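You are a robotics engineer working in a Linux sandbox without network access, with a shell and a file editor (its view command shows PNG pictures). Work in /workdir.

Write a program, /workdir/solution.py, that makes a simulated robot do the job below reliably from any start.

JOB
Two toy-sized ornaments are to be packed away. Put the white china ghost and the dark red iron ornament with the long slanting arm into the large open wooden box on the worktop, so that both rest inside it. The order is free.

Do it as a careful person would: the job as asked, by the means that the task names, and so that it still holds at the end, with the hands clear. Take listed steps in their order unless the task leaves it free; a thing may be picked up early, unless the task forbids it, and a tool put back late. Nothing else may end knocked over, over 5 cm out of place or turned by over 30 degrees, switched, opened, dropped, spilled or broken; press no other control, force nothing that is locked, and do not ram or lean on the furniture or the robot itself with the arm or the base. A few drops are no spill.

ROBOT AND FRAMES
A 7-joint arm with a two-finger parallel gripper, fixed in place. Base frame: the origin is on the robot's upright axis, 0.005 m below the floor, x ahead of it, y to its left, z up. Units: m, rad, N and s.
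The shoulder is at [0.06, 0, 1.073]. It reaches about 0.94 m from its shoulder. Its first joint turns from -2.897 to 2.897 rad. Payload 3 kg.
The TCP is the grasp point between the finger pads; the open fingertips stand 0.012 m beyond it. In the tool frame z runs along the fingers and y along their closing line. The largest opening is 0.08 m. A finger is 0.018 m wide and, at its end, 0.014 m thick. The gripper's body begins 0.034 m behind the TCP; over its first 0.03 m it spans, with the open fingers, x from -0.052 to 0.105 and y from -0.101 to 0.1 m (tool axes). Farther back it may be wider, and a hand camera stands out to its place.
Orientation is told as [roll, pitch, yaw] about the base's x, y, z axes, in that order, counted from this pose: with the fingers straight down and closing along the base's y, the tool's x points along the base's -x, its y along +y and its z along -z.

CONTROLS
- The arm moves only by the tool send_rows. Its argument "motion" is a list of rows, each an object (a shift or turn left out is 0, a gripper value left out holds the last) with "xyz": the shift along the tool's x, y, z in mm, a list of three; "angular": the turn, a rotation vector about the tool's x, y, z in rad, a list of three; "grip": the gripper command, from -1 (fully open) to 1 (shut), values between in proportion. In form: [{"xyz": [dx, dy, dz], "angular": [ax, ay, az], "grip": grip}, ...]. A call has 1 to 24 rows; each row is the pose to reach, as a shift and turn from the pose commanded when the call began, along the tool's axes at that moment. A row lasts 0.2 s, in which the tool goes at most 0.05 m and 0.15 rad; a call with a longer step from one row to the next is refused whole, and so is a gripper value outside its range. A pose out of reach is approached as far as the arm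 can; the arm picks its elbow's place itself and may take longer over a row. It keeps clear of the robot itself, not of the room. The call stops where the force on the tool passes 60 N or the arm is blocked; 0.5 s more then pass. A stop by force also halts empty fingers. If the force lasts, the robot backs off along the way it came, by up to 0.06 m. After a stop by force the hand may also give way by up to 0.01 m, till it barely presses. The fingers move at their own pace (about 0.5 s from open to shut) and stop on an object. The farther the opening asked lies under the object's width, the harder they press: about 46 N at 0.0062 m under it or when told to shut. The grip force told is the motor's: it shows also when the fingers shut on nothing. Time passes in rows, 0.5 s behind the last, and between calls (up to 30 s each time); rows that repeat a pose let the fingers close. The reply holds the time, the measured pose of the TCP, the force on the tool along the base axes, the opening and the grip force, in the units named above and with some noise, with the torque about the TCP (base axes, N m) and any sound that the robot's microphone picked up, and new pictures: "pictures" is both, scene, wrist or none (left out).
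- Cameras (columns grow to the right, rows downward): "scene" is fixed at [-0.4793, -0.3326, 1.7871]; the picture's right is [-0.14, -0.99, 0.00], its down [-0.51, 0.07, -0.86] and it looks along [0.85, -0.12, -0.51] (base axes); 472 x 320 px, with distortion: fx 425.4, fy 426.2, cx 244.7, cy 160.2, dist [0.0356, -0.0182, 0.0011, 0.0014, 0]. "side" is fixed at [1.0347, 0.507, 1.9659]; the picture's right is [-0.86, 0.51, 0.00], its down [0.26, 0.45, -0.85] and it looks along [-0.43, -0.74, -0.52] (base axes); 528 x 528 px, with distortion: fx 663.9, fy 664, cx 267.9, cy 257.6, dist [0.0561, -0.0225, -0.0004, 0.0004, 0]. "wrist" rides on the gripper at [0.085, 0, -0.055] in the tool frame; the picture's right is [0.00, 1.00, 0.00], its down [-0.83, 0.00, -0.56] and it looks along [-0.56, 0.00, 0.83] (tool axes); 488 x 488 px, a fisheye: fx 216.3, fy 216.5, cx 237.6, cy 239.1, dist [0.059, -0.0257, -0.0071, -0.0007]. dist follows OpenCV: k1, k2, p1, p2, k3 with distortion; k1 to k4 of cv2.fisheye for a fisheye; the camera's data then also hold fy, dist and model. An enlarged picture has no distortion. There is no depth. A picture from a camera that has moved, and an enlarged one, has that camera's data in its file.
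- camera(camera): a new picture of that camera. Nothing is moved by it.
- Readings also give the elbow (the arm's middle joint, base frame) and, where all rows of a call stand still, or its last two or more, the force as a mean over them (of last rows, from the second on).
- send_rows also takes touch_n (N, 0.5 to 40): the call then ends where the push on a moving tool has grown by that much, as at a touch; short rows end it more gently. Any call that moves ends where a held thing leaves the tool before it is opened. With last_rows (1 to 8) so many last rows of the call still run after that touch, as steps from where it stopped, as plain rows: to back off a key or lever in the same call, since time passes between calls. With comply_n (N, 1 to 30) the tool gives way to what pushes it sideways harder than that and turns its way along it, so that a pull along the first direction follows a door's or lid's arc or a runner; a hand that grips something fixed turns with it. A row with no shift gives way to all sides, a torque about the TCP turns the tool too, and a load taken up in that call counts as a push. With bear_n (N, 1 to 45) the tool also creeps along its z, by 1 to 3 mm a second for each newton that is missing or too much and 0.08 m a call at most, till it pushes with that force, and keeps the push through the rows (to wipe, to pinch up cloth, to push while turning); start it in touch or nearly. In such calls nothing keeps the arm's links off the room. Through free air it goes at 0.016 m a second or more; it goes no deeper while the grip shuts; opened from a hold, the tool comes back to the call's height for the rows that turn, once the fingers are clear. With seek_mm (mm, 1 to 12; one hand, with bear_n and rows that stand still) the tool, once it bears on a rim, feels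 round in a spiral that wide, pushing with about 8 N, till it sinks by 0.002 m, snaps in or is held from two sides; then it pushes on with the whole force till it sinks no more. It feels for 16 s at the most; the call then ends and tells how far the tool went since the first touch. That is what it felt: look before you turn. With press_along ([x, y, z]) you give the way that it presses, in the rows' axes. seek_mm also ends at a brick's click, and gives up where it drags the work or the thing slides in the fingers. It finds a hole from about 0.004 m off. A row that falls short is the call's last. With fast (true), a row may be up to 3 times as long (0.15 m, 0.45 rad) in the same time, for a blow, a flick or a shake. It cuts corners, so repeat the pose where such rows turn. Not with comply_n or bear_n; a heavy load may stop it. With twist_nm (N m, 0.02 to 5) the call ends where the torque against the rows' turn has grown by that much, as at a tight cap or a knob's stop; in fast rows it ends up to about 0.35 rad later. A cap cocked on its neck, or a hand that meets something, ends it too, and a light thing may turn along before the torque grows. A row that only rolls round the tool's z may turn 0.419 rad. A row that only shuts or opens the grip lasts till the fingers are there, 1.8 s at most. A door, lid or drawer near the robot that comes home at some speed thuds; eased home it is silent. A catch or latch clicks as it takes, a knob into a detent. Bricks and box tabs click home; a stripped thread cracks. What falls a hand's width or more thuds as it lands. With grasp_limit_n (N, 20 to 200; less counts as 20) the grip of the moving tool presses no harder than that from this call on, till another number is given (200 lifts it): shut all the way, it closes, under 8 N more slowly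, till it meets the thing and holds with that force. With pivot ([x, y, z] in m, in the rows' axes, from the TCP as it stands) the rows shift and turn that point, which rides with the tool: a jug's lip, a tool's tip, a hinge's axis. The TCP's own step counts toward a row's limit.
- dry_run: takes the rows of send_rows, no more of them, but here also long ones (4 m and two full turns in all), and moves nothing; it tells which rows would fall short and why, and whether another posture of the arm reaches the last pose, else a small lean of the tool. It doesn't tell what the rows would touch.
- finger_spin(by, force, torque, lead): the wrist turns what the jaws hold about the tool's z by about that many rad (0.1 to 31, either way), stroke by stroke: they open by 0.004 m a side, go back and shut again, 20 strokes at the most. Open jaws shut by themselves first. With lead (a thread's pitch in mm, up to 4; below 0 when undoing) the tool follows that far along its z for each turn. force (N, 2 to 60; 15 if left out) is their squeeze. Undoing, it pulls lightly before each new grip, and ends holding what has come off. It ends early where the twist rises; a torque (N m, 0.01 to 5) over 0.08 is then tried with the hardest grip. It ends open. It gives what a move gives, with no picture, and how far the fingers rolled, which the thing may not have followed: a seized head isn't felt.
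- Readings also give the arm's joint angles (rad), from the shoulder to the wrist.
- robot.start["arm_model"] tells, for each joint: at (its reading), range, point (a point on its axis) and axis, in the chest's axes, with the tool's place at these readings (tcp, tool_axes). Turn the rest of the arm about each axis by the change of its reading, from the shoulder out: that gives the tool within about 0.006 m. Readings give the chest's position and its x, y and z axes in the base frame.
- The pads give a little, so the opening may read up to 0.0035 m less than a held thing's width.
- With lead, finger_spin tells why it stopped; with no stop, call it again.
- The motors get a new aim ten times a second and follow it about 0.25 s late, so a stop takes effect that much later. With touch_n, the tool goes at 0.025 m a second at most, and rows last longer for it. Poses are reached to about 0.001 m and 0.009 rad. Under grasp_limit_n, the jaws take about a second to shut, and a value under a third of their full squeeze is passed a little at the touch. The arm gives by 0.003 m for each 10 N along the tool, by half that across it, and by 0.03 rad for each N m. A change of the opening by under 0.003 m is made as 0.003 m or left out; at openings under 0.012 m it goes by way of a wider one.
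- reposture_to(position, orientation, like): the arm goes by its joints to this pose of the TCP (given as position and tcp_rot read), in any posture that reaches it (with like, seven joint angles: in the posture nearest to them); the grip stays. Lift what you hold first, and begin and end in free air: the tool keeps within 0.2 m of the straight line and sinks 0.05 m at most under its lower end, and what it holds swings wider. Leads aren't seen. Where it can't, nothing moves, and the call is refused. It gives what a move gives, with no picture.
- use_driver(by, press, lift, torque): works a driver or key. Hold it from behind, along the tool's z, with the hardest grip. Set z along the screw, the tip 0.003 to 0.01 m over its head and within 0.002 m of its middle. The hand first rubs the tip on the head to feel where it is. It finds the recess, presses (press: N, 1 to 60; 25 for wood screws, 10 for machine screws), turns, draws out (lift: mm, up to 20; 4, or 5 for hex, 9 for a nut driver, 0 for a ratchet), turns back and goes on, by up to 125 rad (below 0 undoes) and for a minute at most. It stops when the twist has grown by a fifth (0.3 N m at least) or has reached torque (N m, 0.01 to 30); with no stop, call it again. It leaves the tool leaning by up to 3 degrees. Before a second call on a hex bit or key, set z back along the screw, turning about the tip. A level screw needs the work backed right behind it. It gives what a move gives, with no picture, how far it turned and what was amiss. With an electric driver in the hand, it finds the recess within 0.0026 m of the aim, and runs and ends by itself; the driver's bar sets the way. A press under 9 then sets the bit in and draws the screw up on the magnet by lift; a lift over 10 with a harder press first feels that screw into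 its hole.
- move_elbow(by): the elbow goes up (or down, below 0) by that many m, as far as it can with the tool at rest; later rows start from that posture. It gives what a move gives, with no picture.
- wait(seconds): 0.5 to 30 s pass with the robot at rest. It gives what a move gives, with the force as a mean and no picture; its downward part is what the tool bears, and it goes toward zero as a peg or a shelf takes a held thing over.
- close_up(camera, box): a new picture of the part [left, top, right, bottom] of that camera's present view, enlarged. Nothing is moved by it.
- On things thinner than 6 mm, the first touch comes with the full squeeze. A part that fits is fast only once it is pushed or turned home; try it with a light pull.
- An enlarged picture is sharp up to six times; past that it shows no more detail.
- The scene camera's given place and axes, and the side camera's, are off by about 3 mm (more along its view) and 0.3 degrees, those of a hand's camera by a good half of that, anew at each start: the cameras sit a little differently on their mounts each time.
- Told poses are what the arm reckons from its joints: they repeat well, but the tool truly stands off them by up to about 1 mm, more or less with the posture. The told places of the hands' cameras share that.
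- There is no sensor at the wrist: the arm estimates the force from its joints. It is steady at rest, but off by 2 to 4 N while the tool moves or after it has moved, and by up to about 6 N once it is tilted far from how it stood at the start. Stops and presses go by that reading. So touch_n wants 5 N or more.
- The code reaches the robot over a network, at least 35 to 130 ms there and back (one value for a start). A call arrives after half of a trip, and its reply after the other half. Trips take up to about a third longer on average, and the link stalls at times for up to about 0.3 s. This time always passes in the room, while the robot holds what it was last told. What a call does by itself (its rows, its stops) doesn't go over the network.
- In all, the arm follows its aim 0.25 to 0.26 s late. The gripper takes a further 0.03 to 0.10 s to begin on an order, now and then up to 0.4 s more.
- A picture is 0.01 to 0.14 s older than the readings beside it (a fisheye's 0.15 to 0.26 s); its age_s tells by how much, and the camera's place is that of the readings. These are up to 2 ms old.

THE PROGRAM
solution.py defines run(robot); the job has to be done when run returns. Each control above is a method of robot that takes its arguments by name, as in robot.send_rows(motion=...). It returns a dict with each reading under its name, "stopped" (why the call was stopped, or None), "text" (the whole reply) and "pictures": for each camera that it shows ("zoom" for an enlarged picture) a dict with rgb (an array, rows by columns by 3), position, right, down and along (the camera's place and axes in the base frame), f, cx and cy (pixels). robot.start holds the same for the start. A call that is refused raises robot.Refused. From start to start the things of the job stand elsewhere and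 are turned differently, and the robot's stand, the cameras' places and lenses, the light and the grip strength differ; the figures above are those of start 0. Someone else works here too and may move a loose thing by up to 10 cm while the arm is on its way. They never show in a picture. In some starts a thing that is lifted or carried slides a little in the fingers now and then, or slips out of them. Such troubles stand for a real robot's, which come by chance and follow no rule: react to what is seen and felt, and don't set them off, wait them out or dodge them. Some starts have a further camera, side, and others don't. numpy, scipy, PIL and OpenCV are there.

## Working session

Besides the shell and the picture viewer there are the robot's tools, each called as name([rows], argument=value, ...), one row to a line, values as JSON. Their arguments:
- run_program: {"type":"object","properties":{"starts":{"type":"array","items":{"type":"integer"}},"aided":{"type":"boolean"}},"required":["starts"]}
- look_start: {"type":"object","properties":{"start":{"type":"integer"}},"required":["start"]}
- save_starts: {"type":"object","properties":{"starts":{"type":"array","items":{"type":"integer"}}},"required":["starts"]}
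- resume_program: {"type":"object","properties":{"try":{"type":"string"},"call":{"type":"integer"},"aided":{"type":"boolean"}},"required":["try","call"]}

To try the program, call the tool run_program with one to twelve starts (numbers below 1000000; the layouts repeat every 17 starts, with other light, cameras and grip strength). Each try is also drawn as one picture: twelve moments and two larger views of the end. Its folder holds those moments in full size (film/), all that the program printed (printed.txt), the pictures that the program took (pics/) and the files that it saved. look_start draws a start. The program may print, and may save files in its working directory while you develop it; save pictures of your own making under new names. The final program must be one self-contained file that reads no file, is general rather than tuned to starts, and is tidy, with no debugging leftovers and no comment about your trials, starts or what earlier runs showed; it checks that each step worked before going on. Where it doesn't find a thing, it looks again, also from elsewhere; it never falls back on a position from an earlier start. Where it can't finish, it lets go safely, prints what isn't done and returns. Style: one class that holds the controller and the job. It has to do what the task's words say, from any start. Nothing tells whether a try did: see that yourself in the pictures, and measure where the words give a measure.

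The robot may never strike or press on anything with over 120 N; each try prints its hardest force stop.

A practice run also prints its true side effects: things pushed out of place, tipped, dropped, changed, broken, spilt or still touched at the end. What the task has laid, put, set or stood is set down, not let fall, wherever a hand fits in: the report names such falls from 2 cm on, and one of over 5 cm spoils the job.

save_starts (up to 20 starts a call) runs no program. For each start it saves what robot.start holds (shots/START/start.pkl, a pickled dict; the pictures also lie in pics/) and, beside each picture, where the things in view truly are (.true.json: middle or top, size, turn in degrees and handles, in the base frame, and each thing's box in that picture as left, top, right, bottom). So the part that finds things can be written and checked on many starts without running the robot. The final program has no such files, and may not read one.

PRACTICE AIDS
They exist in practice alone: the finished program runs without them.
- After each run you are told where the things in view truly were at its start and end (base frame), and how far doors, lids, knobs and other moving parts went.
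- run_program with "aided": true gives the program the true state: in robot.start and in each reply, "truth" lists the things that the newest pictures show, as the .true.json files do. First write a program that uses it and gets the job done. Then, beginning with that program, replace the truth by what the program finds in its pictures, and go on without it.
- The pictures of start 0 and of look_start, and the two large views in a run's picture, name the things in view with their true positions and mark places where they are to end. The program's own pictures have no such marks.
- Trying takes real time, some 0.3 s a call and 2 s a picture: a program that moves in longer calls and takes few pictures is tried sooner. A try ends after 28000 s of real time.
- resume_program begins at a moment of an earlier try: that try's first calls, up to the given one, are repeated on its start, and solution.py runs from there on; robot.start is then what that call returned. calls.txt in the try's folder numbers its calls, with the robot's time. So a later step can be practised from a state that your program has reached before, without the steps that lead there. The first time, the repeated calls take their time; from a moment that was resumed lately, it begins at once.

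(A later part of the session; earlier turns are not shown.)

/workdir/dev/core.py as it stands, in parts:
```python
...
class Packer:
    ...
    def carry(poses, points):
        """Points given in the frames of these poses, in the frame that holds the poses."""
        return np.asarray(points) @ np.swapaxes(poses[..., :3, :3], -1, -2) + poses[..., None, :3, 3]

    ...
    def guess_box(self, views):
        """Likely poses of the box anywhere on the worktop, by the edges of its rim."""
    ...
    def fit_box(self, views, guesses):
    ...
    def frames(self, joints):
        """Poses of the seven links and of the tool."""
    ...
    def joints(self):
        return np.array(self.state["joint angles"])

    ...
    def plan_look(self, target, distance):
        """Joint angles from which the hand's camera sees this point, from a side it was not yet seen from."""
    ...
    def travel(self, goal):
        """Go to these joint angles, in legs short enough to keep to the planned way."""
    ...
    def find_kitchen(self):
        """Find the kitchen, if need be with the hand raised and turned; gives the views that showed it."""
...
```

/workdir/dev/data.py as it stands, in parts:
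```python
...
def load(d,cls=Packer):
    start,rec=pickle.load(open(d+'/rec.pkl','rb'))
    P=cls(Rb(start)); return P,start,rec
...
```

run_program(starts=[17,18,19,20,21,22,23,24,25], aided=true)

```text
start 17: the program ran to its end; ended at 138 s after 101 calls; force stops 0; side effects: none; picture: runs/010_start17/film.png
truly, at the start (base frame, m): china ghost ornament middle [0.15, -0.729, 1.286], turned -160.0 degrees; fruit crate middle [0.643, -0.44, 0.96], turned -44.0 degrees; antique stirrer ornament middle [0.426, -0.643, 0.969], turned -174.0 degrees
truly, at the end (base frame, m): china ghost ornament middle [0.626, -0.509, 0.989], turned -142.0 degrees; fruit crate middle [0.643, -0.44, 0.96], turned -44.0 degrees; antique stirrer ornament middle [0.581, -0.382, 0.947], turned 90.0 degrees; iron spider ornament middle [0.522, -0.63, 1.505], turned -48.0 degrees; driftwood ornament middle [0.836, -0.419, 1.622], turned -48.0 degrees
truly, parts that move: microwave door turns from 0 (shut) to 100 (open) degrees: 0 at the start, 0 to 0 on the way, 0 at the end; cutlery chest top drawer slides from 0 (shut) to 360 (open) mm: 57.8 at the start, 57.8 to 57.8 on the way, 57.8 at the end; baking cupboard right drawer slides from 0 (shut) to 360 (open) mm: 53.6 at the start, 53.6 to 53.6 on the way, 53.6 at the end; microwave turntable turns from 0 (shut) to 360 (open) degrees: -0 at the start, -0 to -0 on the way, -0 at the end; microwave timer dial turns from 0 (shut) to 240 (open) degrees: 0 at the start, 0 to 0 on the way, 0 at the end
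Setback: the iron slipped out of the fingers.
Both ornaments rest in the box.

start 18: the program ran to its end; ended at 159 s after 112 calls; force stops 0; side effects: none; picture: runs/010_start18/film.png
truly, at the start (base frame, m): china ghost ornament middle [0.54, -0.421, 1.281], turned -66.0 degrees; fruit crate middle [0.545, 0.155, 0.955], turned -69.0 degrees; antique stirrer ornament middle [0.58, -0.195, 0.964], turned -86.0 degrees; little wooden tray middle [0.569, -0.405, 1.225], turned -86.0 degrees; iron spider ornament middle [0.696, -0.066, 1.5], turned 4.0 degrees; birch cone ornament middle [0.75, -0.263, 1.635], turned 4.0 degrees
truly, at the end (base frame, m): china ghost ornament middle [0.554, 0.218, 0.984], turned 52.0 degrees; fruit crate middle [0.545, 0.155, 0.955], turned -69.0 degrees; antique stirrer ornament middle [0.589, 0.041, 0.973], turned -53.0 degrees; iron spider ornament middle [0.696, -0.066, 1.5], turned 4.0 degrees; little wooden tray middle [0.569, -0.405, 1.225], turned -86.0 degrees; cutlery chest top drawer middle [0.498, -0.109, 0.765], slid to 0.0 (shut 0.0, open 0.36)
truly, parts that move: microwave door turns from 0 (shut) to 100 (open) degrees: 0 at the start, 0 to 0 on the way, 0 at the end; cutlery chest top drawer slides from 0 (shut) to 360 (open) mm: 0 at the start, 0 to 0 on the way, 0 at the end; cutlery chest second drawer slides from 0 (shut) to 360 (open) mm: 0 at the start, 0 to 0 on the way, 0 at the end; microwave turntable turns from 0 (shut) to 360 (open) degrees: 0 at the start, 0 to 0 on the way, -0 at the end; microwave timer dial turns from 0 (shut) to 240 (open) degrees: 0 at the start, 0 to 0 on the way, 0 at the end
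Setback: the iron slipped out of the fingers.
Setback: the iron is not where the hand expected it.
Both ornaments rest in the box.

start 19: the program ran to its end; ended at 172 s after 115 calls; force stops 0; side effects: none; picture: runs/010_start19/film.png
truly, at the start (base frame, m): china ghost ornament middle [0.692, 0.179, 1.28], turned -58.0 degrees; fruit crate middle [0.353, 0.636, 0.954], turned 111.0 degrees; antique stirrer ornament middle [0.608, 0.403, 0.963], turned -55.0 degrees; iron spider ornament middle [0.541, 0.508, 1.499], turned 44.0 degrees
truly, at the end (base frame, m): china ghost ornament middle [0.358, 0.694, 0.983], turned -14.0 degrees; fruit crate middle [0.353, 0.636, 0.954], turned 111.0 degrees; antique stirrer ornament middle [0.392, 0.517, 0.972], turned -52.0 degrees; iron spider ornament middle [0.541, 0.508, 1.499], turned 44.0 degrees
truly, parts that move: microwave door turns from 0 (shut) to 100 (open) degrees: 0 at the start, 0 to 0 on the way, 0 at the end; cutlery chest top drawer slides from 0 (shut) to 360 (open) mm: 0 at the start, 0 to 0 on the way, 0 at the end; cutlery chest second drawer slides from 0 (shut) to 360 (open) mm: 0 at the start, 0 to 0 on the way, 0 at the end; baking cupboard right drawer slides from 0 (shut) to 360 (open) mm: 0 at the start, 0 to 0 on the way, 0 at the end; microwave turntable turns from 0 (shut) to 360 (open) degrees: 0 at the start, 0 to 0 on the way, 0 at the end
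Setback: the iron is not where the hand expected it.
Setback: the iron slipped out of the fingers.
Both ornaments rest in the box.

start 20: the program ran to its end; ended at 13 s after 7 calls; force stops 0; side effects: none; picture: runs/010_start20/film.png
truly, at the start (base frame, m): china ghost ornament middle [0.518, 0.319, 1.286], turned 93.0 degrees; fruit crate middle [0.251, 0.67, 0.96], turned -36.0 degrees; antique stirrer ornament middle [0.236, 0.297, 0.969], turned 118.0 degrees
truly, at the end (base frame, m): china ghost ornament middle [0.518, 0.319, 1.286], turned 93.0 degrees; fruit crate middle [0.251, 0.67, 0.96], turned -36.0 degrees; antique stirrer ornament middle [0.236, 0.297, 0.969], turned 118.0 degrees; little wooden tray middle [0.505, 0.285, 1.23], turned -39.0 degrees; microwave door middle [0.512, 0.158, 1.071], turned to 0.0 degrees (shut 0.0, open 100.0)
truly, parts that move: baking cupboard right drawer slides from 0 (shut) to 360 (open) mm: 55 at the start, 55 to 55 on the way, 55 at the end; microwave door turns from 0 (shut) to 100 (open) degrees: 0 at the start, 0 to 0 on the way, 0 at the end
Not done: the robot refused a move: it found no way there; nothing moved, so nothing was packed.

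start 21: the program ran to its end; ended at 113 s after 74 calls; force stops 0; side effects: none; picture: runs/010_start21/film.png
truly, at the start (base frame, m): china ghost ornament middle [0.724, -0.185, 1.282], turned -5.0 degrees; fruit crate middle [0.663, 0.388, 0.956], turned 22.0 degrees; antique stirrer ornament middle [0.591, 0.054, 0.965], turned -116.0 degrees; iron spider ornament middle [0.815, 0.114, 1.501], turned 6.0 degrees
truly, at the end (base frame, m): china ghost ornament middle [0.781, 0.4, 0.985], turned 40.0 degrees; fruit crate middle [0.663, 0.388, 0.956], turned 22.0 degrees; antique stirrer ornament middle [0.576, 0.356, 0.974], turned -133.0 degrees
truly, parts that move: microwave door turns from 0 (shut) to 100 (open) degrees: 0 at the start, 0 to 0 on the way, 0 at the end; cutlery chest top drawer slides from 0 (shut) to 360 (open) mm: 0 at the start, 0 to 0 on the way, 0 at the end; cutlery chest second drawer slides from 0 (shut) to 360 (open) mm: 0 at the start, 0 to 0 on the way, 0 at the end; baking cupboard right drawer slides from 0 (shut) to 360 (open) mm: 64 at the start, 64 to 64 on the way, 64 at the end; microwave turntable turns from 0 (shut) to 360 (open) degrees: 0 at the start, 0 to 0 on the way, 0 at the end
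Both ornaments rest in the box.

start 22: the program ran to its end; ended at 281 s after 200 calls; force stops 0; side effects: none; picture: runs/010_start22/film.png
truly, at the start (base frame, m): china ghost ornament middle [0.648, 0.491, 1.284], turned 177.0 degrees; fruit crate middle [0.1, 0.481, 0.958], turned -61.0 degrees; antique stirrer ornament middle [0.45, 0.535, 0.968], turned -2.0 degrees; driftwood ornament middle [-0.048, 0.722, 1.62], turned 87.0 degrees; iron spider ornament middle [0.325, 0.654, 1.504], turned 87.0 degrees
truly, at the end (base frame, m): china ghost ornament middle [0.041, 0.596, 0.987], turned -77.0 degrees; fruit crate middle [0.088, 0.474, 0.958], turned -65.0 degrees; antique stirrer ornament middle [0.127, 0.459, 0.977], turned 14.0 degrees; iron spider ornament middle [0.325, 0.654, 1.504], turned 87.0 degrees
truly, parts that move: cutlery chest top drawer slides from 0 (shut) to 360 (open) mm: 0 at the start, 0 to 0 on the way, 0 at the end; microwave door turns from 0 (shut) to 100 (open) degrees: 0 at the start, 0 to 0 on the way, 0 at the end; pan cupboard drawer slides from 0 (shut) to 360 (open) mm: 0 at the start, 0 to 0 on the way, 0 at the end; microwave turntable turns from 0 (shut) to 360 (open) degrees: 0 at the start, 0 to 0 on the way, -0 at the end; baking cupboard right drawer slides from 0 (shut) to 360 (open) mm: 0 at the start, 0 to 0 on the way, 0 at the end
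Setback: the iron slipped out of the fingers.
Setback: the iron slipped out of the fingers.
Setback: the iron is not where the hand expected it.
Setback: the ghost slipped out of the fingers.
Setback: the ghost slipped out of the fingers.
Setback: the iron slipped out of the fingers.
Both ornaments rest in the box.

start 23: the program ran to its end; ended at 462 s after 362 calls; force stops 0; side effects: none; picture: runs/010_start23/film.png
truly, at the start (base frame, m): china ghost ornament middle [0.645, 0.233, 1.272], turned -23.0 degrees; fruit crate middle [0.166, 0.565, 0.946], turned 175.0 degrees; antique stirrer ornament middle [0.511, 0.354, 0.955], turned -55.0 degrees; iron spider ornament middle [0.49, 0.519, 1.491], turned 49.0 degrees
truly, at the end (base frame, m): china ghost ornament middle [0.415, 0.549, 0.929], turned 178.0 degrees; fruit crate middle [0.166, 0.565, 0.946], turned 175.0 degrees; antique stirrer ornament middle [0.285, 0.55, 0.964], turned 19.0 degrees; cutlery chest top drawer middle [0.379, 0.349, 0.757], slid to 0.0 (shut 0.0, open 0.36); little wooden tray middle [0.638, 0.188, 1.216], turned -41.0 degrees; iron spider ornament middle [0.49, 0.519, 1.491], turned 49.0 degrees
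truly, parts that move: cutlery chest top drawer slides from 0 (shut) to 360 (open) mm: 0 at the start, 0 to 0 on the way, 0 at the end; microwave door turns from 0 (shut) to 100 (open) degrees: 0 at the start, 0 to 0 on the way, 0 at the end; cutlery chest second drawer slides from 0 (shut) to 360 (open) mm: 0 at the start, 0 to 0 on the way, 0 at the end; baking cupboard right drawer slides from 0 (shut) to 360 (open) mm: 0 at the start, 0 to 0 on the way, 0 at the end; microwave turntable turns from 0 (shut) to 360 (open) degrees: 0 at the start, 0 to 0 on the way, 0 at the end
Setback: the ghost slipped out of the fingers.
Setback: no clear grasp of the ghost.
Setback: no clear grasp of the ghost.
Setback: no clear grasp of the ghost.
Setback: no clear grasp of the ghost.
Setback: no clear grasp of the ghost.
Setback: no clear grasp of the ghost.
Setback: no clear grasp of the ghost.
Setback: no clear grasp of the ghost.
Setback: no clear grasp of the ghost.
Setback: no clear grasp of the ghost.
Setback: no clear grasp of the ghost.
Setback: no clear grasp of the ghost.
Setback: no clear grasp of the ghost.
Setback: no clear grasp of the ghost.
Setback: no clear grasp of the ghost.
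Setback: no clear grasp of the ghost.
Setback: no clear grasp of the ghost.
Setback: no clear grasp of the ghost.
Setback: no clear grasp of the ghost.
Setback: no clear place to look from.
Setback: no clear place to look from.
Setback: no clear place to look from.
Setback: no clear place to look from.
Setback: no clear place to look from.
Setback: no clear place to look from.
Setback: no clear place to look from.
Setback: no clear grasp of the ghost.
Setback: no clear place to look from.
Setback: no clear place to look from.
Setback: no clear grasp of the ghost.
Setback: no clear grasp of the ghost.
Not done: the ghost was not seen in the box.

start 24: the program ran to its end; ended at 115 s after 79 calls; force stops 0; side effects: none; picture: runs/010_start24/film.png
truly, at the start (base frame, m): china ghost ornament middle [0.664, 0.251, 1.284], turned -97.0 degrees; fruit crate middle [0.361, 0.675, 0.958], turned 11.0 degrees; antique stirrer ornament middle [0.325, 0.232, 0.968], turned -129.0 degrees
truly, at the end (base frame, m): china ghost ornament middle [0.444, 0.724, 0.987], turned -52.0 degrees; fruit crate middle [0.361, 0.675, 0.958], turned 11.0 degrees; antique stirrer ornament middle [0.279, 0.655, 0.977], turned 50.0 degrees; iron spider ornament middle [0.531, 0.559, 1.504], turned 44.0 degrees; little wooden tray middle [0.651, 0.218, 1.228], turned -46.0 degrees; cutlery chest top drawer middle [0.407, 0.399, 0.769], slid to 0.0 (shut 0.0, open 0.36)
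truly, parts that move: microwave door turns from 0 (shut) to 100 (open) degrees: 0 at the start, 0 to 0 on the way, 0 at the end; cutlery chest top drawer slides from 0 (shut) to 360 (open) mm: 0 at the start, 0 to 0 on the way, 0 at the end; cutlery chest second drawer slides from 0 (shut) to 360 (open) mm: 0 at the start, 0 to 0 on the way, 0 at the end; baking cupboard right drawer slides from 0 (shut) to 360 (open) mm: 0 at the start, 0 to 0 on the way, 0 at the end; microwave turntable turns from 0 (shut) to 360 (open) degrees: 0 at the start, 0 to 0 on the way, 0 at the end
Both ornaments rest in the box.

start 25: the program ran to its end; ended at 116 s after 79 calls; force stops 0; side effects: none; picture: runs/010_start25/film.png
truly, at the start (base frame, m): china ghost ornament middle [0.692, -0.318, 1.286], turned -70.0 degrees; fruit crate middle [0.647, 0.299, 0.96], turned -56.0 degrees; antique stirrer ornament middle [0.481, -0.124, 0.969], turned 169.0 degrees
truly, at the end (base frame, m): china ghost ornament middle [0.751, 0.26, 0.989], turned -25.0 degrees; fruit crate middle [0.647, 0.299, 0.96], turned -56.0 degrees; antique stirrer ornament middle [0.594, 0.375, 0.978], turned -87.0 degrees; iron spider ornament middle [0.799, 0.045, 1.505], turned 5.0 degrees
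truly, parts that move: microwave door turns from 0 (shut) to 100 (open) degrees: 0 at the start, 0 to 0 on the way, 0 at the end; cutlery chest top drawer slides from 0 (shut) to 360 (open) mm: 0 at the start, 0 to 0 on the way, 0 at the end; pan cupboard drawer slides from 0 (shut) to 360 (open) mm: 58.2 at the start, 58.2 to 58.2 on the way, 58.2 at the end; cutlery chest second drawer slides from 0 (shut) to 360 (open) mm: 0 at the start, 0 to 0 on the way, 0 at the end; baking cupboard right drawer slides from 0 (shut) to 360 (open) mm: 0 at the start, 0 to 0 on the way, 0 at the end; microwave turntable turns from 0 (shut) to 360 (open) degrees: 0 at the start, 0 to 0 on the way, 0 at the end; microwave timer dial turns from 0 (shut) to 240 (open) degrees: 0 at the start, 0 to 0 on the way, 0 at the end
Both ornaments rest in the box.
```

```bash
cd /workdir/runs; cat 010_start20/log.txt; echo; grep -n -E "LOOK|SETBACK|PICK|PUT|!!" 010_start23/log.txt | head -40
```

```text
4.5 call   [-0.013, 0.507, 1.272] F [2.5, -1.8, 3.1] w 0.08 0.1 0.065 
6.2 call   [0.008, 0.556, 1.179] F [2.6, -4.8, 3.3] w 0.08 0.1 0.075 
7.9 call   [0.082, 0.485, 1.27] F [3.3, -3.9, 3.0] w 0.08 0.0 0.005 
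9.6 call   [0.173, 0.35, 1.264] F [3.3, -3.1, 4.0] w 0.08 0.2 0.013 
11.2 call   [0.212, 0.192, 1.208] F [3.3, -0.3, 2.9] w 0.08 0.1 0.002 
12.7 call   [0.209, 0.158, 1.246] F [0.5, 1.2, -0.3] w 0.08 0.0 0.02 
   !! the robot refused a move: it found no way there; nothing moved
12.7 call   [0.209, 0.158, 1.246] F [0.5, 1.2, -0.3] w 0.08 0.0 0.553 

5:  LOOK 0: iron new q0.90 d0.56 e[4, -3, 3] tilt 0/0 | ghost None | box e[-4, -3, 3] tilt 0/0
10:  LOOK 1: iron new q0.92 d0.29 e[-2, -2, 4] tilt 0/0 | ghost None | box e[-4, -3, 3] tilt 0/0
11:PICK iron
16:  LOOK 2: iron new q0.91 d0.20 e[0, -2, 4] tilt 0/0 | ghost None | box e[-4, -3, 3] tilt 0/0
19:  LOOK 3: iron new q0.91 d0.16 e[0, -1, 6] tilt 0/0 | ghost None | box e[-4, -3, 3] tilt 0/0
22:  LOOK 4: iron new q0.93 d0.13 e[0, -1, 7] tilt 0/0 | ghost None | box e[-4, -3, 3] tilt 0/0
26:PUT iron
31:  LOOK 5: iron held q0.88 d0.13 e[-1, -1, 5] tilt 0/1 | ghost None | box e[-4, -3, 3] tilt 0/0
38:  LOOK 6: iron new q0.97 d0.21 e[1, 0, 3] tilt 0/0 | ghost None | box e[-4, -3, 3] tilt 0/0
43:  LOOK 7: iron old q0.00 d0.66 e[1, 0, 3] tilt 0/0 | ghost new q0.93 d0.31 e[-3, -4, 3] tilt 0/0 | box e[-4, -3, 3] tilt 0/0
44:PICK ghost
49:  LOOK 8: iron old q0.00 d0.63 e[1, 0, 3] tilt 0/0 | ghost new q0.94 d0.18 e[-4, -5, 4] tilt 0/0 | box e[-4, -3, 3] tilt 0/0
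52:  LOOK 9: iron old q0.00 d0.61 e[1, 0, 3] tilt 0/0 | ghost new q0.94 d0.14 e[-3, -4, 2] tilt 0/0 | box e[-4, -3, 3] tilt 0/0
55:  LOOK 10: iron old q0.00 d0.58 e[1, 0, 3] tilt 0/0 | ghost new q0.93 d0.10 e[-2, -4, 2] tilt 0/0 | box e[-4, -3, 3] tilt 0/0
59:PUT ghost
60:   !! the ghost slipped out of the fingers
62:SETBACK the ghost slipped out of the fingers
68:  LOOK 11: iron new q0.96 d0.43 e[-2, -2, 3] tilt 0/0 | ghost new q0.93 d0.47 e[-2, -4, 2] tilt 100/100 | box e[-4, -3, 3] tilt 0/0
73:  LOOK 12: iron new q0.95 d0.32 e[1, -3, 3] tilt 0/0 | ghost new q0.94 d0.30 e[0, -3, 2] tilt 100/100 | box e[3, -6, 3] tilt 0/0
74:PICK ghost
75:SETBACK no clear grasp of the ghost
83:  LOOK 13: iron new q0.95 d0.21 e[-1, -1, 2] tilt 0/0 | ghost LOST q0.00 d0.32 e[0, -3, 2] tilt 100/100 | box e[3, -6, 3] tilt 0/0
91:  LOOK 14: iron old q0.00 d0.33 e[-1, -1, 2] tilt 0/0 | ghost new q0.94 d0.24 e[0, 0, 3] tilt 100/100 | box e[8, 3, 3] tilt 0/0
92:PICK ghost
93:SETBACK no clear grasp of the ghost
101:  LOOK 15: iron new q0.94 d0.15 e[-2, -2, 3] tilt 0/0 | ghost LOST q0.00 d0.24 e[0, 0, 3] tilt 100/100 | box e[8, 3, 3] tilt 0/0
106:  LOOK 16: iron new q0.95 d0.30 e[-1, -3, 3] tilt 0/0 | ghost LOST q0.00 d0.39 e[0, 0, 3] tilt 100/100 | box e[-2, -4, 3] tilt 0/0
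112:  LOOK 17: iron old q0.00 d0.83 e[-1, -3, 3] tilt 0/0 | ghost LOST q0.00 d0.81 e[0, 0, 3] tilt 100/100 | box e[10, -5, 3] tilt 0/0
117:  LOOK 18: iron old q0.00 d0.78 e[-1, -3, 3] tilt 0/0 | ghost LOST q0.00 d0.76 e[0, 0, 3] tilt 100/100 | box e[1, -3, 3] tilt 0/0
122:  LOOK 19: iron new q0.97 d0.35 e[-2, 0, 3] tilt 0/0 | ghost new q0.92 d0.35 e[-1, 2, 3] tilt 100/100 | box e[1, -3, 3] tilt 0/0
123:PICK ghost
124:SETBACK no clear grasp of the ghost
129:  LOOK 20: iron new q0.97 d0.26 e[-1, 0, 4] tilt 1/0 | ghost new q0.96 d0.25 e[-1, 2, 4] tilt 100/100 | box e[1, -3, 3] tilt 0/0
130:PICK ghost
131:SETBACK no clear grasp of the ghost
136:  LOOK 21: iron new q0.94 d0.33 e[2, -4, 4] tilt 1/0 | ghost new q0.95 d0.31 e[1, -3, 4] tilt 100/100 | box e[3, -4, 3] tilt 0/0
137:PICK ghost
138:SETBACK no clear grasp of the ghost
146:  LOOK 22: iron new q0.96 d0.28 e[-1, -1, 2] tilt 0/0 | ghost LOST q0.00 d0.39 e[1, -3, 4] tilt 100/100 | box e[-2, -4, 3] tilt 0/0
154:  LOOK 23: iron old q0.00 d0.34 e[-1, -1, 2] tilt 0/0 | ghost new q0.94 d0.24 e[0, 0, 4] tilt 100/100 | box e[6, 0, 3] tilt 0/0
```

View /workdir/runs/010_start23/film.png

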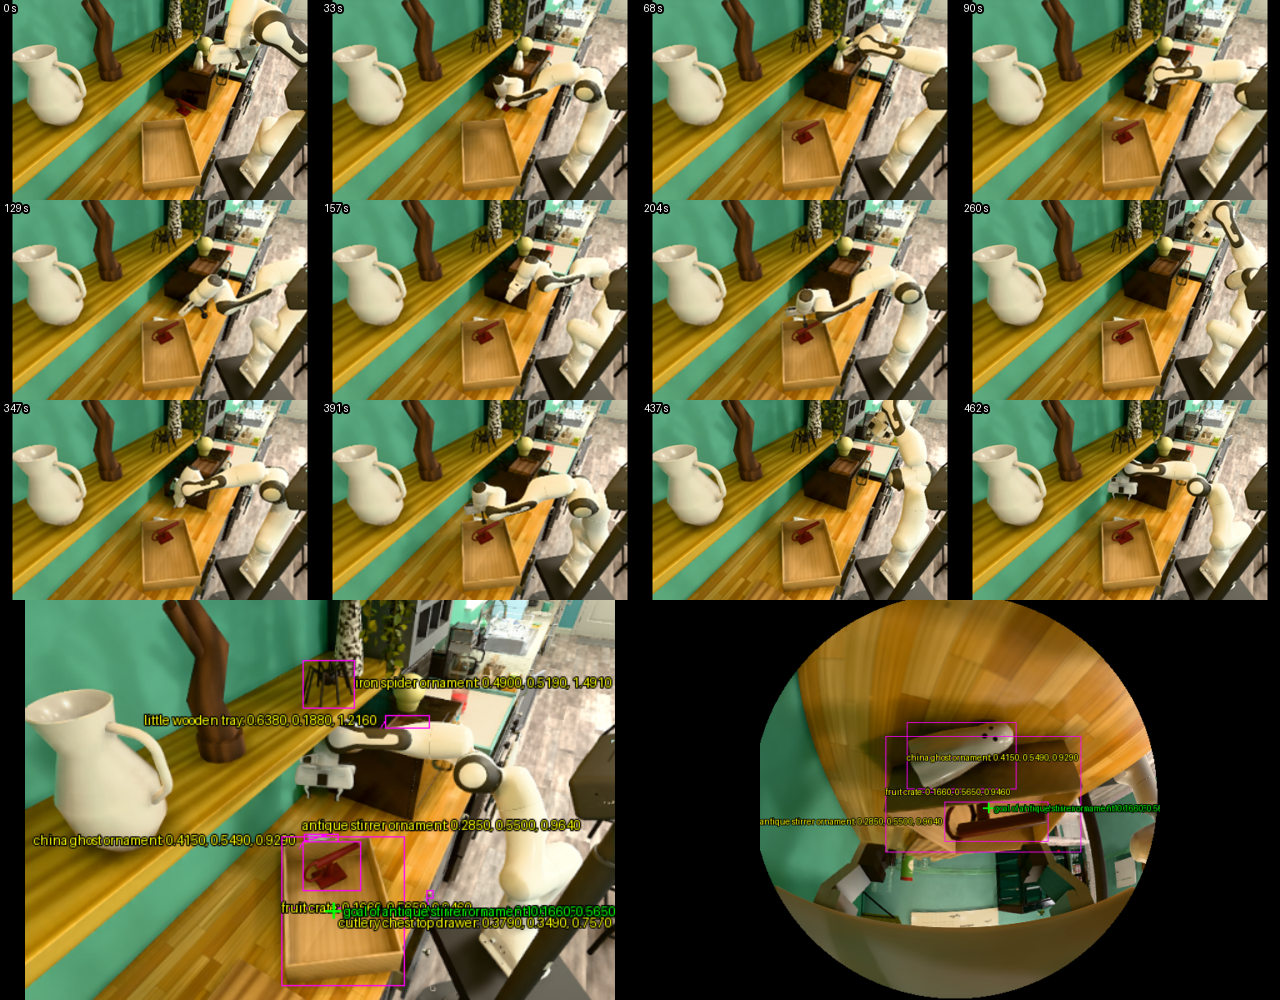

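```bash
cd /workdir/runs; sed -n 55,68p 010_start23/log.txt | cut -c1-220; for i in 17 18 19 22; do echo "=== $i"; grep -B4 -A2 -E "!!" 010_start$i/log.txt | cut -c1-200 | grep -v LOOK; done
```

```text
  LOOK 10: iron old q0.00 d0.58 e[1, 0, 3] tilt 0/0 | ghost new q0.93 d0.10 e[-2, -4, 2] tilt 0/0 | box e[-4, -3, 3] tilt 0/0
75.7 call 3  [0.643, 0.23, 1.312] F [-2.6, 2.9, 1.5] w 0.0422 1.7   mean force: [-2.62, 2.88, 1.51]
76.7 call 2  [0.643, 0.23, 1.312] F [-2.6, 2.8, 1.5] w 0.0412 43.2   mean force: [-2.59, 2.88, 1.52]
78.2 call 5  [0.644, 0.23, 1.357] F [-2.9, 3.2, -0.4] w 0.0412 42.9  
PUT ghost
   !! the ghost slipped out of the fingers
80.2 call   [0.481, 0.271, 1.399] F [-4.3, 0.3, 4.7] w 0.0 35.1 0.262 the held thing left the tool; the commanded pose is now the measured one heard: thud, thud stopped: the held thing left the tool; the commanded pose i
SETBACK the ghost slipped out of the fingers
81.3 call 1  [0.487, 0.272, 1.394] F [-1.9, 2.4, 0.9] w 0.08 0.1   mean force: [-1.87, 2.48, 0.83]
82.8 call   [0.453, 0.274, 1.318] F [-1.9, 2.6, 1.0] w 0.08 0.0 0.008 
84.0 call   [0.42, 0.262, 1.247] F [-0.4, 2.0, 1.3] w 0.08 0.2 0.02 
85.2 call   [0.388, 0.235, 1.18] F [0.1, 1.8, 0.2] w 0.08 0.1 0.028 
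86.3 call   [0.388, 0.236, 1.18] F [0.0, 1.7, 0.2] w 0.08 0.0   mean force: [-0.03, 1.78, 0.11]
  LOOK 11: iron new q0.96 d0.43 e[-2, -2, 3] tilt 0/0 | ghost new q0.93 d0.47 e[-2, -4, 2] tilt 100/100 | box e[-4, -3, 3] tilt 0/0
=== 17
33.6 call 2  [0.424, -0.643, 0.998] F [-0.6, 1.0, 0.2] w 0.027 66.2   mean force: [-0.22, 0.07, -0.06]
35.2 call 5  [0.424, -0.643, 1.044] F [0.2, 0.4, -4.4] w 0.027 66.7  
PUT iron
36.9 call   [0.371, -0.538, 1.126] F [-0.4, 0.1, -4.3] w 0.027 67.1 0.043 
   !! the iron slipped out of the fingers
38.5 call   [0.33, -0.511, 1.144] F [-0.4, 0.9, -0.5] w 0.0 49.2 0.048 the held thing left the tool; the commanded pose is now the measured one heard: thud stopped: the held thing left the tool; the c
SETBACK the iron slipped out of the fingers
=== 18
29.1 call   [0.566, -0.198, 0.995] F [-1.5, 0.5, 0.0] w 0.08 0.0   mean force: [-1.43, 0.39, 0.05]
31.3 call 3  [0.566, -0.198, 0.995] F [-1.3, 0.3, 0.0] w 0.027 20.1   mean force: [-1.43, 0.42, 0.03]
32.5 call 2  [0.566, -0.198, 0.995] F [-1.4, 0.3, 0.1] w 0.027 64.8   mean force: [-1.4, 0.31, 0.07]
   !! the iron slipped out of the fingers
34.0 call 5  [0.565, -0.198, 1.041] F [-1.2, 0.1, -0.7] w 0.0 49.5  stopped in row 5: the held thing left the tool; the commanded pose is now the measured one stopped in row 5: the held thing left the
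SETBACK the iron slipped out of the fingers
=== 19
46.5 call   [0.539, 0.318, 0.995] F [1.4, -0.7, 0.3] w 0.0799 0.0   mean force: [1.35, -0.65, 0.35]
48.7 call 3  [0.539, 0.318, 0.996] F [0.9, -0.7, 0.2] w 0.0269 17.8   mean force: [1.13, -0.56, 0.29]
49.7 call 2  [0.539, 0.318, 0.996] F [1.3, -0.1, -0.9] w 0.0269 30.4   mean force: [0.93, -0.26, -0.08]
   !! the iron slipped out of the fingers
51.5 call 5  [0.539, 0.318, 1.04] F [0.2, -1.0, 1.6] w 0.0 22.3  stopped in row 5: the held thing left the tool; the commanded pose is now the measured one stopped in row 5: the held thing left the to
SETBACK the iron slipped out of the fingers
=== 22
28.6 call   [0.45, 0.523, 1.001] F [-0.5, -1.2, 1.6] w 0.08 0.1   mean force: [-0.52, -1.21, 1.49]
31.0 call 3  [0.45, 0.523, 1.002] F [0.5, -1.9, 3.7] w 0.0269 19.6   mean force: [0.25, -1.57, 2.2]
32.0 call 2  [0.45, 0.523, 1.002] F [0.3, -1.7, 4.4] w 0.0267 38.8   mean force: [0.31, -1.64, 3.96]
   !! the iron slipped out of the fingers
33.7 call 5  [0.451, 0.523, 1.047] F [0.4, -0.9, -2.0] w 0.0 31.1  stopped in row 5: the held thing left the tool; the commanded pose is now the measured one stopped in row 5: the held thing left the 
SETBACK the iron slipped out of the fingers
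--
61.6 call 3  [0.455, 0.514, 1.003] F [-0.1, -1.5, -0.9] w 0.0269 20.1   mean force: [0.21, -1.24, -0.91]
62.6 call 2  [0.455, 0.514, 1.003] F [0.6, -1.5, -0.6] w 0.0267 39.2   mean force: [0.21, -1.43, -0.81]
64.4 call 5  [0.455, 0.514, 1.048] F [0.4, -1.2, -6.4] w 0.0267 39.3  
PUT iron
   !! the iron slipped out of the fingers
66.3 call   [0.387, 0.484, 1.118] F [0.2, -0.9, 1.4] w 0.0 31.2 0.09 the held thing left the tool; the commanded pose is now the measured one stopped: the held thing left the tool; the commanded pose 
SETBACK the iron slipped out of the fingers
--
114.2 call   [0.647, 0.494, 1.324] F [0.3, 0.2, 0.6] w 0.08 0.2   mean force: [0.39, 0.16, 0.7]
116.5 call 3  [0.647, 0.494, 1.324] F [0.8, 0.1, 0.9] w 0.0421 0.3   mean force: [0.57, 0.17, 0.74]
117.7 call 2  [0.647, 0.494, 1.324] F [0.2, 0.3, 0.8] w 0.0407 39.6   mean force: [0.42, 0.22, 0.82]
   !! the ghost slipped out of the fingers
119.3 call 5  [0.647, 0.494, 1.37] F [-0.8, 0.8, -0.9] w 0.0 23.7  stopped in row 5: the held thing left the tool; the commanded pose is now the measured one stopped in row 5: the held thing left the 
SETBACK the ghost slipped out of the fingers
--
143.8 call   [0.646, 0.508, 1.326] F [-1.4, 0.8, 1.8] w 0.08 0.0   mean force: [-1.45, 1.02, 1.92]
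146.2 call 3  [0.647, 0.508, 1.326] F [-1.4, 1.1, 1.9] w 0.0421 0.0   mean force: [-1.47, 1.04, 1.89]
147.3 call 2  [0.646, 0.509, 1.326] F [-1.5, 0.6, 1.7] w 0.0405 40.0   mean force: [-1.19, 0.71, 1.77]
   !! the ghost slipped out of the fingers
149.0 call 5  [0.647, 0.508, 1.37] F [-0.1, 0.4, -1.2] w 0.0 27.1  stopped in row 5: the held thing left the tool; the commanded pose is now the measured one stopped in row 5: the held thing left the 
SETBACK the ghost slipped out of the fingers
--
225.5 call   [0.387, 0.409, 0.998] F [-0.6, -0.5, 1.8] w 0.08 0.0   mean force: [-0.61, -0.55, 1.87]
227.7 call 3  [0.387, 0.409, 0.998] F [-0.2, -0.3, 1.8] w 0.0269 0.0   mean force: [-0.44, -0.38, 1.82]
228.9 call 2  [0.387, 0.409, 0.998] F [-1.8, -0.2, 3.4] w 0.0269 40.4   mean force: [-0.65, -0.1, 1.92]
   !! the iron slipped out of the fingers
230.8 call 5  [0.387, 0.409, 1.044] F [-1.4, -0.7, 0.1] w 0.0 30.6  stopped in row 5: the held thing left the tool; the commanded pose is now the measured one stopped in row 5: the held thing left the
SETBACK the iron slipped out of the fingers
```

```bash
cd /workdir/runs; for i in 17 18 19 22; do echo "=== $i"; grep -E "LOOK|SETBACK|PICK|PUT" 010_start$i/log.txt | cut -c1-200 | sed 's/| ghost None//; s/ tilt 0\/0//g'; done
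```

```text
=== 17
  LOOK 0: iron new q0.96 d0.54 e[-7, 3, 0]  | box e[-1, -5, 0]
  LOOK 1: iron new q0.95 d0.30 e[-2, 1, -3]  | box e[2, -2, 0]
PICK iron
  LOOK 2: iron new q0.97 d0.19 e[-2, 2, -1]  | box e[2, -2, 0]
  LOOK 3: iron new q0.94 d0.16 e[-2, 2, 1]  | box e[2, -2, 0]
  LOOK 4: iron new q0.93 d0.12 e[-2, 2, 3]  | box e[2, -2, 0]
PUT iron
SETBACK the iron slipped out of the fingers
  LOOK 5: iron new q0.94 d0.35 e[1, 5, -2] tilt 106/106  | box e[2, -2, 0]
PICK iron
  LOOK 6: iron new q0.91 d0.17 e[0, 2, -2] tilt 106/106  | box e[2, -2, 0]
  LOOK 7: iron new q0.92 d0.13 e[1, 1, -1] tilt 106/106  | box e[2, -2, 0]
  LOOK 8: iron new q0.98 d0.10 e[2, 2, 0] tilt 106/106  | box e[2, -2, 0]
PUT iron
  LOOK 9: iron held q0.37 d0.10 e[-4, 0, -1] tilt 106/106  | box e[2, -2, 0]
  LOOK 10: iron new q0.91 d0.17 e[-3, 1, -2] tilt 105/106  | box e[2, -2, 0]
  LOOK 11: iron old q0.00 d0.68 e[-3, 1, -2] tilt 105/106 | ghost new q0.95 d0.28 e[-3, 4, 2] | box e[2, -2, 0]
PICK ghost
  LOOK 12: iron old q0.00 d0.67 e[-3, 1, -2] tilt 105/106 | ghost new q0.93 d0.20 e[-3, 4, 1] | box e[2, -2, 0]
  LOOK 13: iron old q0.00 d0.65 e[-3, 1, -2] tilt 105/106 | ghost new q0.93 d0.16 e[-2, 2, 0] | box e[2, -2, 0]
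  LOOK 14: iron old q0.00 d0.63 e[-3, 1, -2] tilt 105/106 | ghost new q0.91 d0.11 e[-2, 1, 0] | box e[2, -2, 0]
PUT ghost
  LOOK 15: iron old q0.00 d0.20 e[-3, 1, -2] tilt 105/106 | ghost held q0.38 d0.11 e[-1, 4, 6] tilt 0/3 | box e[2, -2, 0]
  LOOK 16: iron old q0.00 d0.17 e[-3, 1, -2] tilt 105/106 | ghost new q0.94 d0.20 e[-2, 3, 0] | box e[2, -2, 0]
  LOOK 17: iron new q0.92 d0.33 e[-4, 0, -2] tilt 105/106 | ghost new q0.94 d0.38 e[-4, 3, 0] | box e[-5, 3, 0]
=== 18
  LOOK 0: iron None  | box e[-3, 1, 0]
  LOOK 1: iron new q0.97 d0.35 e[1, -2, 0]  | box e[3, 0, 0]
PICK iron
  LOOK 2: iron new q0.95 d0.20 e[0, -2, -1]  | box e[3, 0, 0]
  LOOK 3: iron new q0.96 d0.17 e[0, -1, 1]  | box e[3, 0, 0]
  LOOK 4: iron new q0.93 d0.14 e[0, -1, 1]  | box e[3, 0, 0]
SETBACK the iron slipped out of the fingers
  LOOK 5: iron new q0.91 d0.33 e[0, -3, 0]  | box e[3, 0, 0]
PICK iron
  LOOK 6: iron new q0.92 d0.23 e[-3, -1, 2]  | box e[3, 0, 0]
SETBACK the iron is not where the hand expected it
  LOOK 7: iron new q0.94 d0.26 e[1, -1, 0]  | box e[3, 0, 0]
PICK iron
  LOOK 8: iron new q0.92 d0.18 e[0, -2, 2]  | box e[3, 0, 0]
  LOOK 9: iron new q0.90 d0.14 e[0, -1, 3]  | box e[3, 0, 0]
  LOOK 10: iron new q0.87 d0.11 e[-1, -1, 3]  | box e[3, 0, 0]
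PUT iron
  LOOK 11: iron held q0.86 d0.11 e[0, 0, 3]  | box e[3, 0, 0]
  LOOK 12: iron new q0.96 d0.19 e[1, -1, 1]  | box e[3, 0, 0]
  LOOK 13: iron old q0.00 d0.65 e[1, -1, 1] | ghost new q0.95 d0.27 e[-2, -1, 4] | box e[3, 0, 0]
PICK ghost
  LOOK 14: iron old q0.00 d0.61 e[1, -1, 1] | ghost new q0.95 d0.20 e[0, -1, 1] | box e[3, 0, 0]
  LOOK 15: iron old q0.00 d0.58 e[1, -1, 1] | ghost new q0.94 d0.16 e[2, -2, 0] | box e[3, 0, 0]
  LOOK 16: iron old q0.00 d0.56 e[1, -1, 1] | ghost new q0.91 d0.11 e[2, -2, 1] | box e[3, 0, 0]
PUT ghost
  LOOK 17: iron old q0.00 d0.19 e[1, -1, 1] | ghost held q0.58 d0.11 e[0, 9, 12] tilt 0/6 | box e[3, 0, 0]
  LOOK 18: iron old q0.00 d0.16 e[1, -1, 1] | ghost new q0.92 d0.20 e[0, 0, 0] | box e[3, 0, 0]
  LOOK 19: iron new q0.96 d0.30 e[1, -2, 1] | ghost new q0.95 d0.39 e[0, -2, 0] | box e[4, 1, 0]
=== 19
  LOOK 0: iron new q0.95 d0.57 e[-4, -7, 0]  | box e[-1, -6, 0]
  LOOK 1: iron new q0.93 d0.30 e[-3, -5, 1]  | box e[-1, -6, 0]
PICK iron
  LOOK 2: iron new q0.94 d0.24 e[-1, -2, -2]  | box e[-1, -6, 0]
SETBACK the iron is not where the hand expected it
  LOOK 3: iron new q0.95 d0.25 e[1, -1, -1]  | box e[-1, -6, 0]
PICK iron
  LOOK 4: iron new q0.92 d0.19 e[0, -2, 1]  | box e[-1, -6, 0]
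  LOOK 5: iron new q0.92 d0.15 e[0, -2, 1]  | box e[-1, -6, 0]
  LOOK 6: iron new q0.88 d0.11 e[0, -1, 2]  | box e[-1, -6, 0]
SETBACK the iron slipped out of the fingers
  LOOK 7: iron new q0.95 d0.39 e[-1, -2, 0]  | box e[-2, -4, 0]
PICK iron
  LOOK 8: iron new q0.93 d0.20 e[-1, -2, 1]  | box e[-2, -4, 0]
  LOOK 9: iron new q0.91 d0.16 e[0, -1, 2] tilt 1/0  | box e[-2, -4, 0]
  LOOK 10: iron new q0.91 d0.13 e[0, -2, 2] tilt 1/0  | box e[-2, -4, 0]
PUT iron
  LOOK 11: iron held q0.56 d0.13 e[-2, 1, 3] tilt 1/2  | box e[-2, -4, 0]
  LOOK 12: iron new q0.93 d0.20 e[1, -3, 0] tilt 1/0  | box e[-2, -4, 0]
  LOOK 13: iron old q0.00 d0.64 e[1, -3, 0] tilt 1/0 | ghost new q0.94 d0.31 e[-2, -2, -1] | box e[-2, -4, 0]
PICK ghost
  LOOK 14: iron old q0.00 d0.59 e[1, -3, 0] tilt 1/0 | ghost new q0.96 d0.18 e[0, -1, -1] | box e[-2, -4, 0]
  LOOK 15: iron old q0.00 d0.57 e[1, -3, 0] tilt 1/0 | ghost new q0.95 d0.14 e[1, 1, -2] | box e[-2, -4, 0]
  LOOK 16: iron old q0.00 d0.54 e[1, -3, 0] tilt 1/0 | ghost new q0.93 d0.10 e[1, 0, -3] | box e[-2, -4, 0]
PUT ghost
  LOOK 17: iron old q0.00 d0.18 e[1, -3, 0] tilt 1/0 | ghost held q0.50 d0.10 e[1, 3, 4] tilt 0/1 | box e[-2, -4, 0]
  LOOK 18: iron old q0.00 d0.12 e[1, -3, 0] tilt 1/0 | ghost new q0.93 d0.19 e[0, 3, -3] | box e[-2, -4, 0]
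  LOOK 19: iron new q0.97 d0.28 e[-1, -2, 2] tilt 1/0 | ghost new q0.94 d0.40 e[0, 1, -3] | box e[-1, -1, 0]
=== 22
  LOOK 0: iron new q0.90 d0.56 e[7, 4, -3]  | box e[1, 2, -2]
  LOOK 1: iron new q0.93 d0.29 e[2, 1, 3]  | box e[1, 2, -2]
PICK iron
  LOOK 2: iron new q0.93 d0.20 e[-2, 0, 4]  | box e[1, 2, -2]
  LOOK 3: iron new q0.90 d0.17 e[-1, 1, 2]  | box e[1, 2, -2]
  LOOK 4: iron new q0.91 d0.13 e[-1, 3, 2]  | box e[1, 2, -2]
SETBACK the iron slipped out of the fingers
  LOOK 5: iron new q0.96 d0.39 e[1, 5, -3]  | box e[-4, 9, -2]
PICK iron
  LOOK 6: iron new q0.92 d0.19 e[0, 1, 1]  | box e[-4, 9, -2]
  LOOK 7: iron new q0.92 d0.16 e[-2, 1, 4] tilt 2/0  | box e[-4, 9, -2]
  LOOK 8: iron new q0.94 d0.13 e[-1, 1, 2] tilt 2/0  | box e[-4, 9, -2]
PUT iron
SETBACK the iron slipped out of the fingers
  LOOK 9: iron new q0.97 d0.33 e[0, -4, -3]  | box e[8, 16, -2]
PICK iron
  LOOK 10: iron new q0.95 d0.20 e[-1, 0, 0]  | box e[8, 16, -2]
  LOOK 11: iron new q0.97 d0.15 e[-2, 2, 1]  | box e[8, 16, -2]
SETBACK the iron is not where the hand expected it
  LOOK 12: iron new q0.96 d0.51 e[0, 3, 1] | ghost new q0.95 d0.29 e[-1, -1, 4] | box e[8, 16, -2]
PICK ghost
  LOOK 13: iron old q0.00 d0.46 e[0, 3, 1] | ghost new q0.95 d0.18 e[-1, 0, 3] | box e[8, 16, -2]
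  LOOK 14: iron old q0.00 d0.43 e[0, 3, 1] | ghost new q0.94 d0.14 e[-2, 0, 3] | box e[8, 16, -2]
  LOOK 15: iron old q0.00 d0.41 e[0, 3, 1] | ghost new q0.94 d0.10 e[-1, 1, 2] | box e[8, 16, -2]
SETBACK the ghost slipped out of the fingers
  LOOK 16: iron new q0.96 d0.59 e[0, 2, 1] | ghost new q0.93 d0.41 e[3, 4, -2] | box e[8, 16, -2]
PICK ghost
  LOOK 17: iron old q0.00 d0.45 e[0, 2, 1] | ghost new q0.94 d0.17 e[-2, -1, 4] tilt 2/0 | box e[8, 16, -2]
  LOOK 18: iron old q0.00 d0.43 e[0, 2, 1] | ghost new q0.94 d0.14 e[-1, 0, 4] tilt 2/0 | box e[8, 16, -2]
  LOOK 19: iron old q0.00 d0.41 e[0, 2, 1] | ghost new q0.93 d0.10 e[-1, 1, 4] tilt 2/0 | box e[8, 16, -2]
SETBACK the ghost slipped out of the fingers
  LOOK 20: iron old q0.00 d0.48 e[0, 2, 1] | ghost new q0.94 d0.24 e[2, 2, 3] tilt 2/0 | box e[8, 16, -2]
PICK ghost
  LOOK 21: iron old q0.00 d0.46 e[0, 2, 1] | ghost new q0.95 d0.19 e[0, 2, 3] tilt 1/0 | box e[8, 16, -2]
  LOOK 22: iron old q0.00 d0.43 e[0, 2, 1] | ghost new q0.95 d0.15 e[0, 2, 2] | box e[8, 16, -2]
  LOOK 23: iron old q0.00 d0.40 e[0, 2, 1] | ghost new q0.95 d0.10 e[0, 2, 2] | box e[8, 16, -2]
PUT ghost
  LOOK 24: iron old q0.00 d0.34 e[0, 2, 1] | ghost held q0.29 d0.10 e[-2, 0, 10] tilt 0/1 | box e[8, 16, -2]
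  LOOK 25: iron old q0.00 d0.28 e[0, 2, 1] | ghost new q0.92 d0.19 e[-3, -1, 2] | box e[8, 16, -2]
  LOOK 26: iron new q0.94 d0.29 e[-1, -1, 4] | ghost new q0.81 d0.64 e[-8, 5, 2] | box e[-2, 1, -2]
PICK iron
  LOOK 27: iron new q0.96 d0.20 e[-2, 1, 3] | ghost new q0.87 d0.48 e[-1, 0, 2] | box e[-2, 1, -2]
  LOOK 28: iron new q0.97 d0.16 e[-2, 3, 1] | ghost new q0.83 d0.46 e[-3, 1, 2] | box e[-2, 1, -2]
  LOOK 29: iron new q0.96 d0.12 e[-2, 4, 3] | ghost new q0.83 d0.45 e[-1, 0, 2] | box e[-2, 1, -2]
SETBACK the iron slipped out of the fingers
  LOOK 30: iron new q0.95 d0.32 e[4, 4, -3] | ghost old q0.00 d0.44 e[-1, 0, 2] | box e[-2, 1, -2]
PICK iron
  LOOK 31: iron new q0.96 d0.19 e[0, 2, 3] tilt 1/0 | ghost new q0.93 d0.45 e[-3, 1, 2] | box e[-2, 1, -2]
  LOOK 32: iron new q0.98 d0.16 e[-1, 3, 1] tilt 1/0 | ghost new q0.91 d0.43 e[-2, 0, 2] | box e[-2, 1, -2]
  LOOK 33: iron new q0.96 d0.12 e[-1, 3, 1] tilt 2/0 | ghost new q0.79 d0.42 e[-1, -1, 2] | box e[-2, 1, -2]
PUT iron
  LOOK 34: iron held q0.86 d0.12 e[0, 0, 4] tilt 1/5 | ghost old q0.00 d0.31 e[-1, -1, 2] | box e[-2, 1, -2]
  LOOK 35: iron new q0.97 d0.21 e[-2, 2, 3] tilt 1/0 | ghost new q0.95 d0.31 e[-1, 1, 2] | box e[-2, 1, -2]
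  LOOK 36: iron new q0.97 d0.33 e[-2, 0, 3] tilt 1/0 | ghost new q0.95 d0.44 e[-1, 2, 2] | box e[-2, 1, -2]
```

```bash
cd /workdir; cut -c1-420 runs/010_start20/calls.txt | tail -4; cd dev; cat > t15.py <<'E'
from data import *
P,start,rec=load('/workdir/runs/010_start20'); P.robot.P=P; P.cur=None
P.robot.reposture_to=(lambda f:(lambda **a:(print(np.round(a['like'],2),np.round(a['position'],3),P.frames(np.array(a['like']))[3,:3,3]),f(**a))[1]))(P.robot.reposture_to)
views=P.find_kitchen(); P.box=P.fit_box(views,P.guess_box(views))[0]
print(P.joints(),P.limits)
P.travel(P.plan_look(P.carry(P.kitchen,[(0.1,0.2,0.08)])[0],0.45))
E
OMP_NUM_THREADS=1 python3 t15.py
```

```text
3 7.9 s reposture_to
4 9.6 s reposture_to
5 11.2 s reposture_to
6 12.7 s reposture_to
[ 0.531  0.949  2.524  1.477 -0.737  2.367 -3.576] [[-2.762 -1.628 -2.762  0.6   -2.762 -0.476 -3.548]
 [ 2.762  1.628  2.762  2.8    2.762  3.024  1.977]]
[ 0.95  0.98  1.93  1.14 -1.08  2.58 -3.29] [-0.013  0.507  1.272] [0.14  0.246 1.273]
[ 1.38  1.02  1.34  0.8  -1.42  2.8  -3.  ] [0.009 0.556 1.179] [0.035 0.289 1.223]
[ 1.07  0.44  1.06  1.29 -0.99  2.53 -2.7 ] [0.076 0.488 1.273] [0.08  0.185 1.341]
[ 0.76 -0.13  0.78  1.79 -0.55  2.26 -2.41] [0.17  0.353 1.265] [0.032 0.054 1.394]
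[ 0.44 -0.71  0.5   2.29 -0.12  1.99 -2.11] [0.212 0.193 1.209] [-0.092 -0.029  1.36 ]
[ 0.33 -1.01  0.24  2.37  0.17  1.88 -1.57] [0.209 0.157 1.247] [-0.159 -0.054  1.31 ]
[ 0.22 -1.31 -0.01  2.44  0.46  1.78 -1.04] [0.189 0.125 1.311] [-0.217 -0.062  1.235]
```

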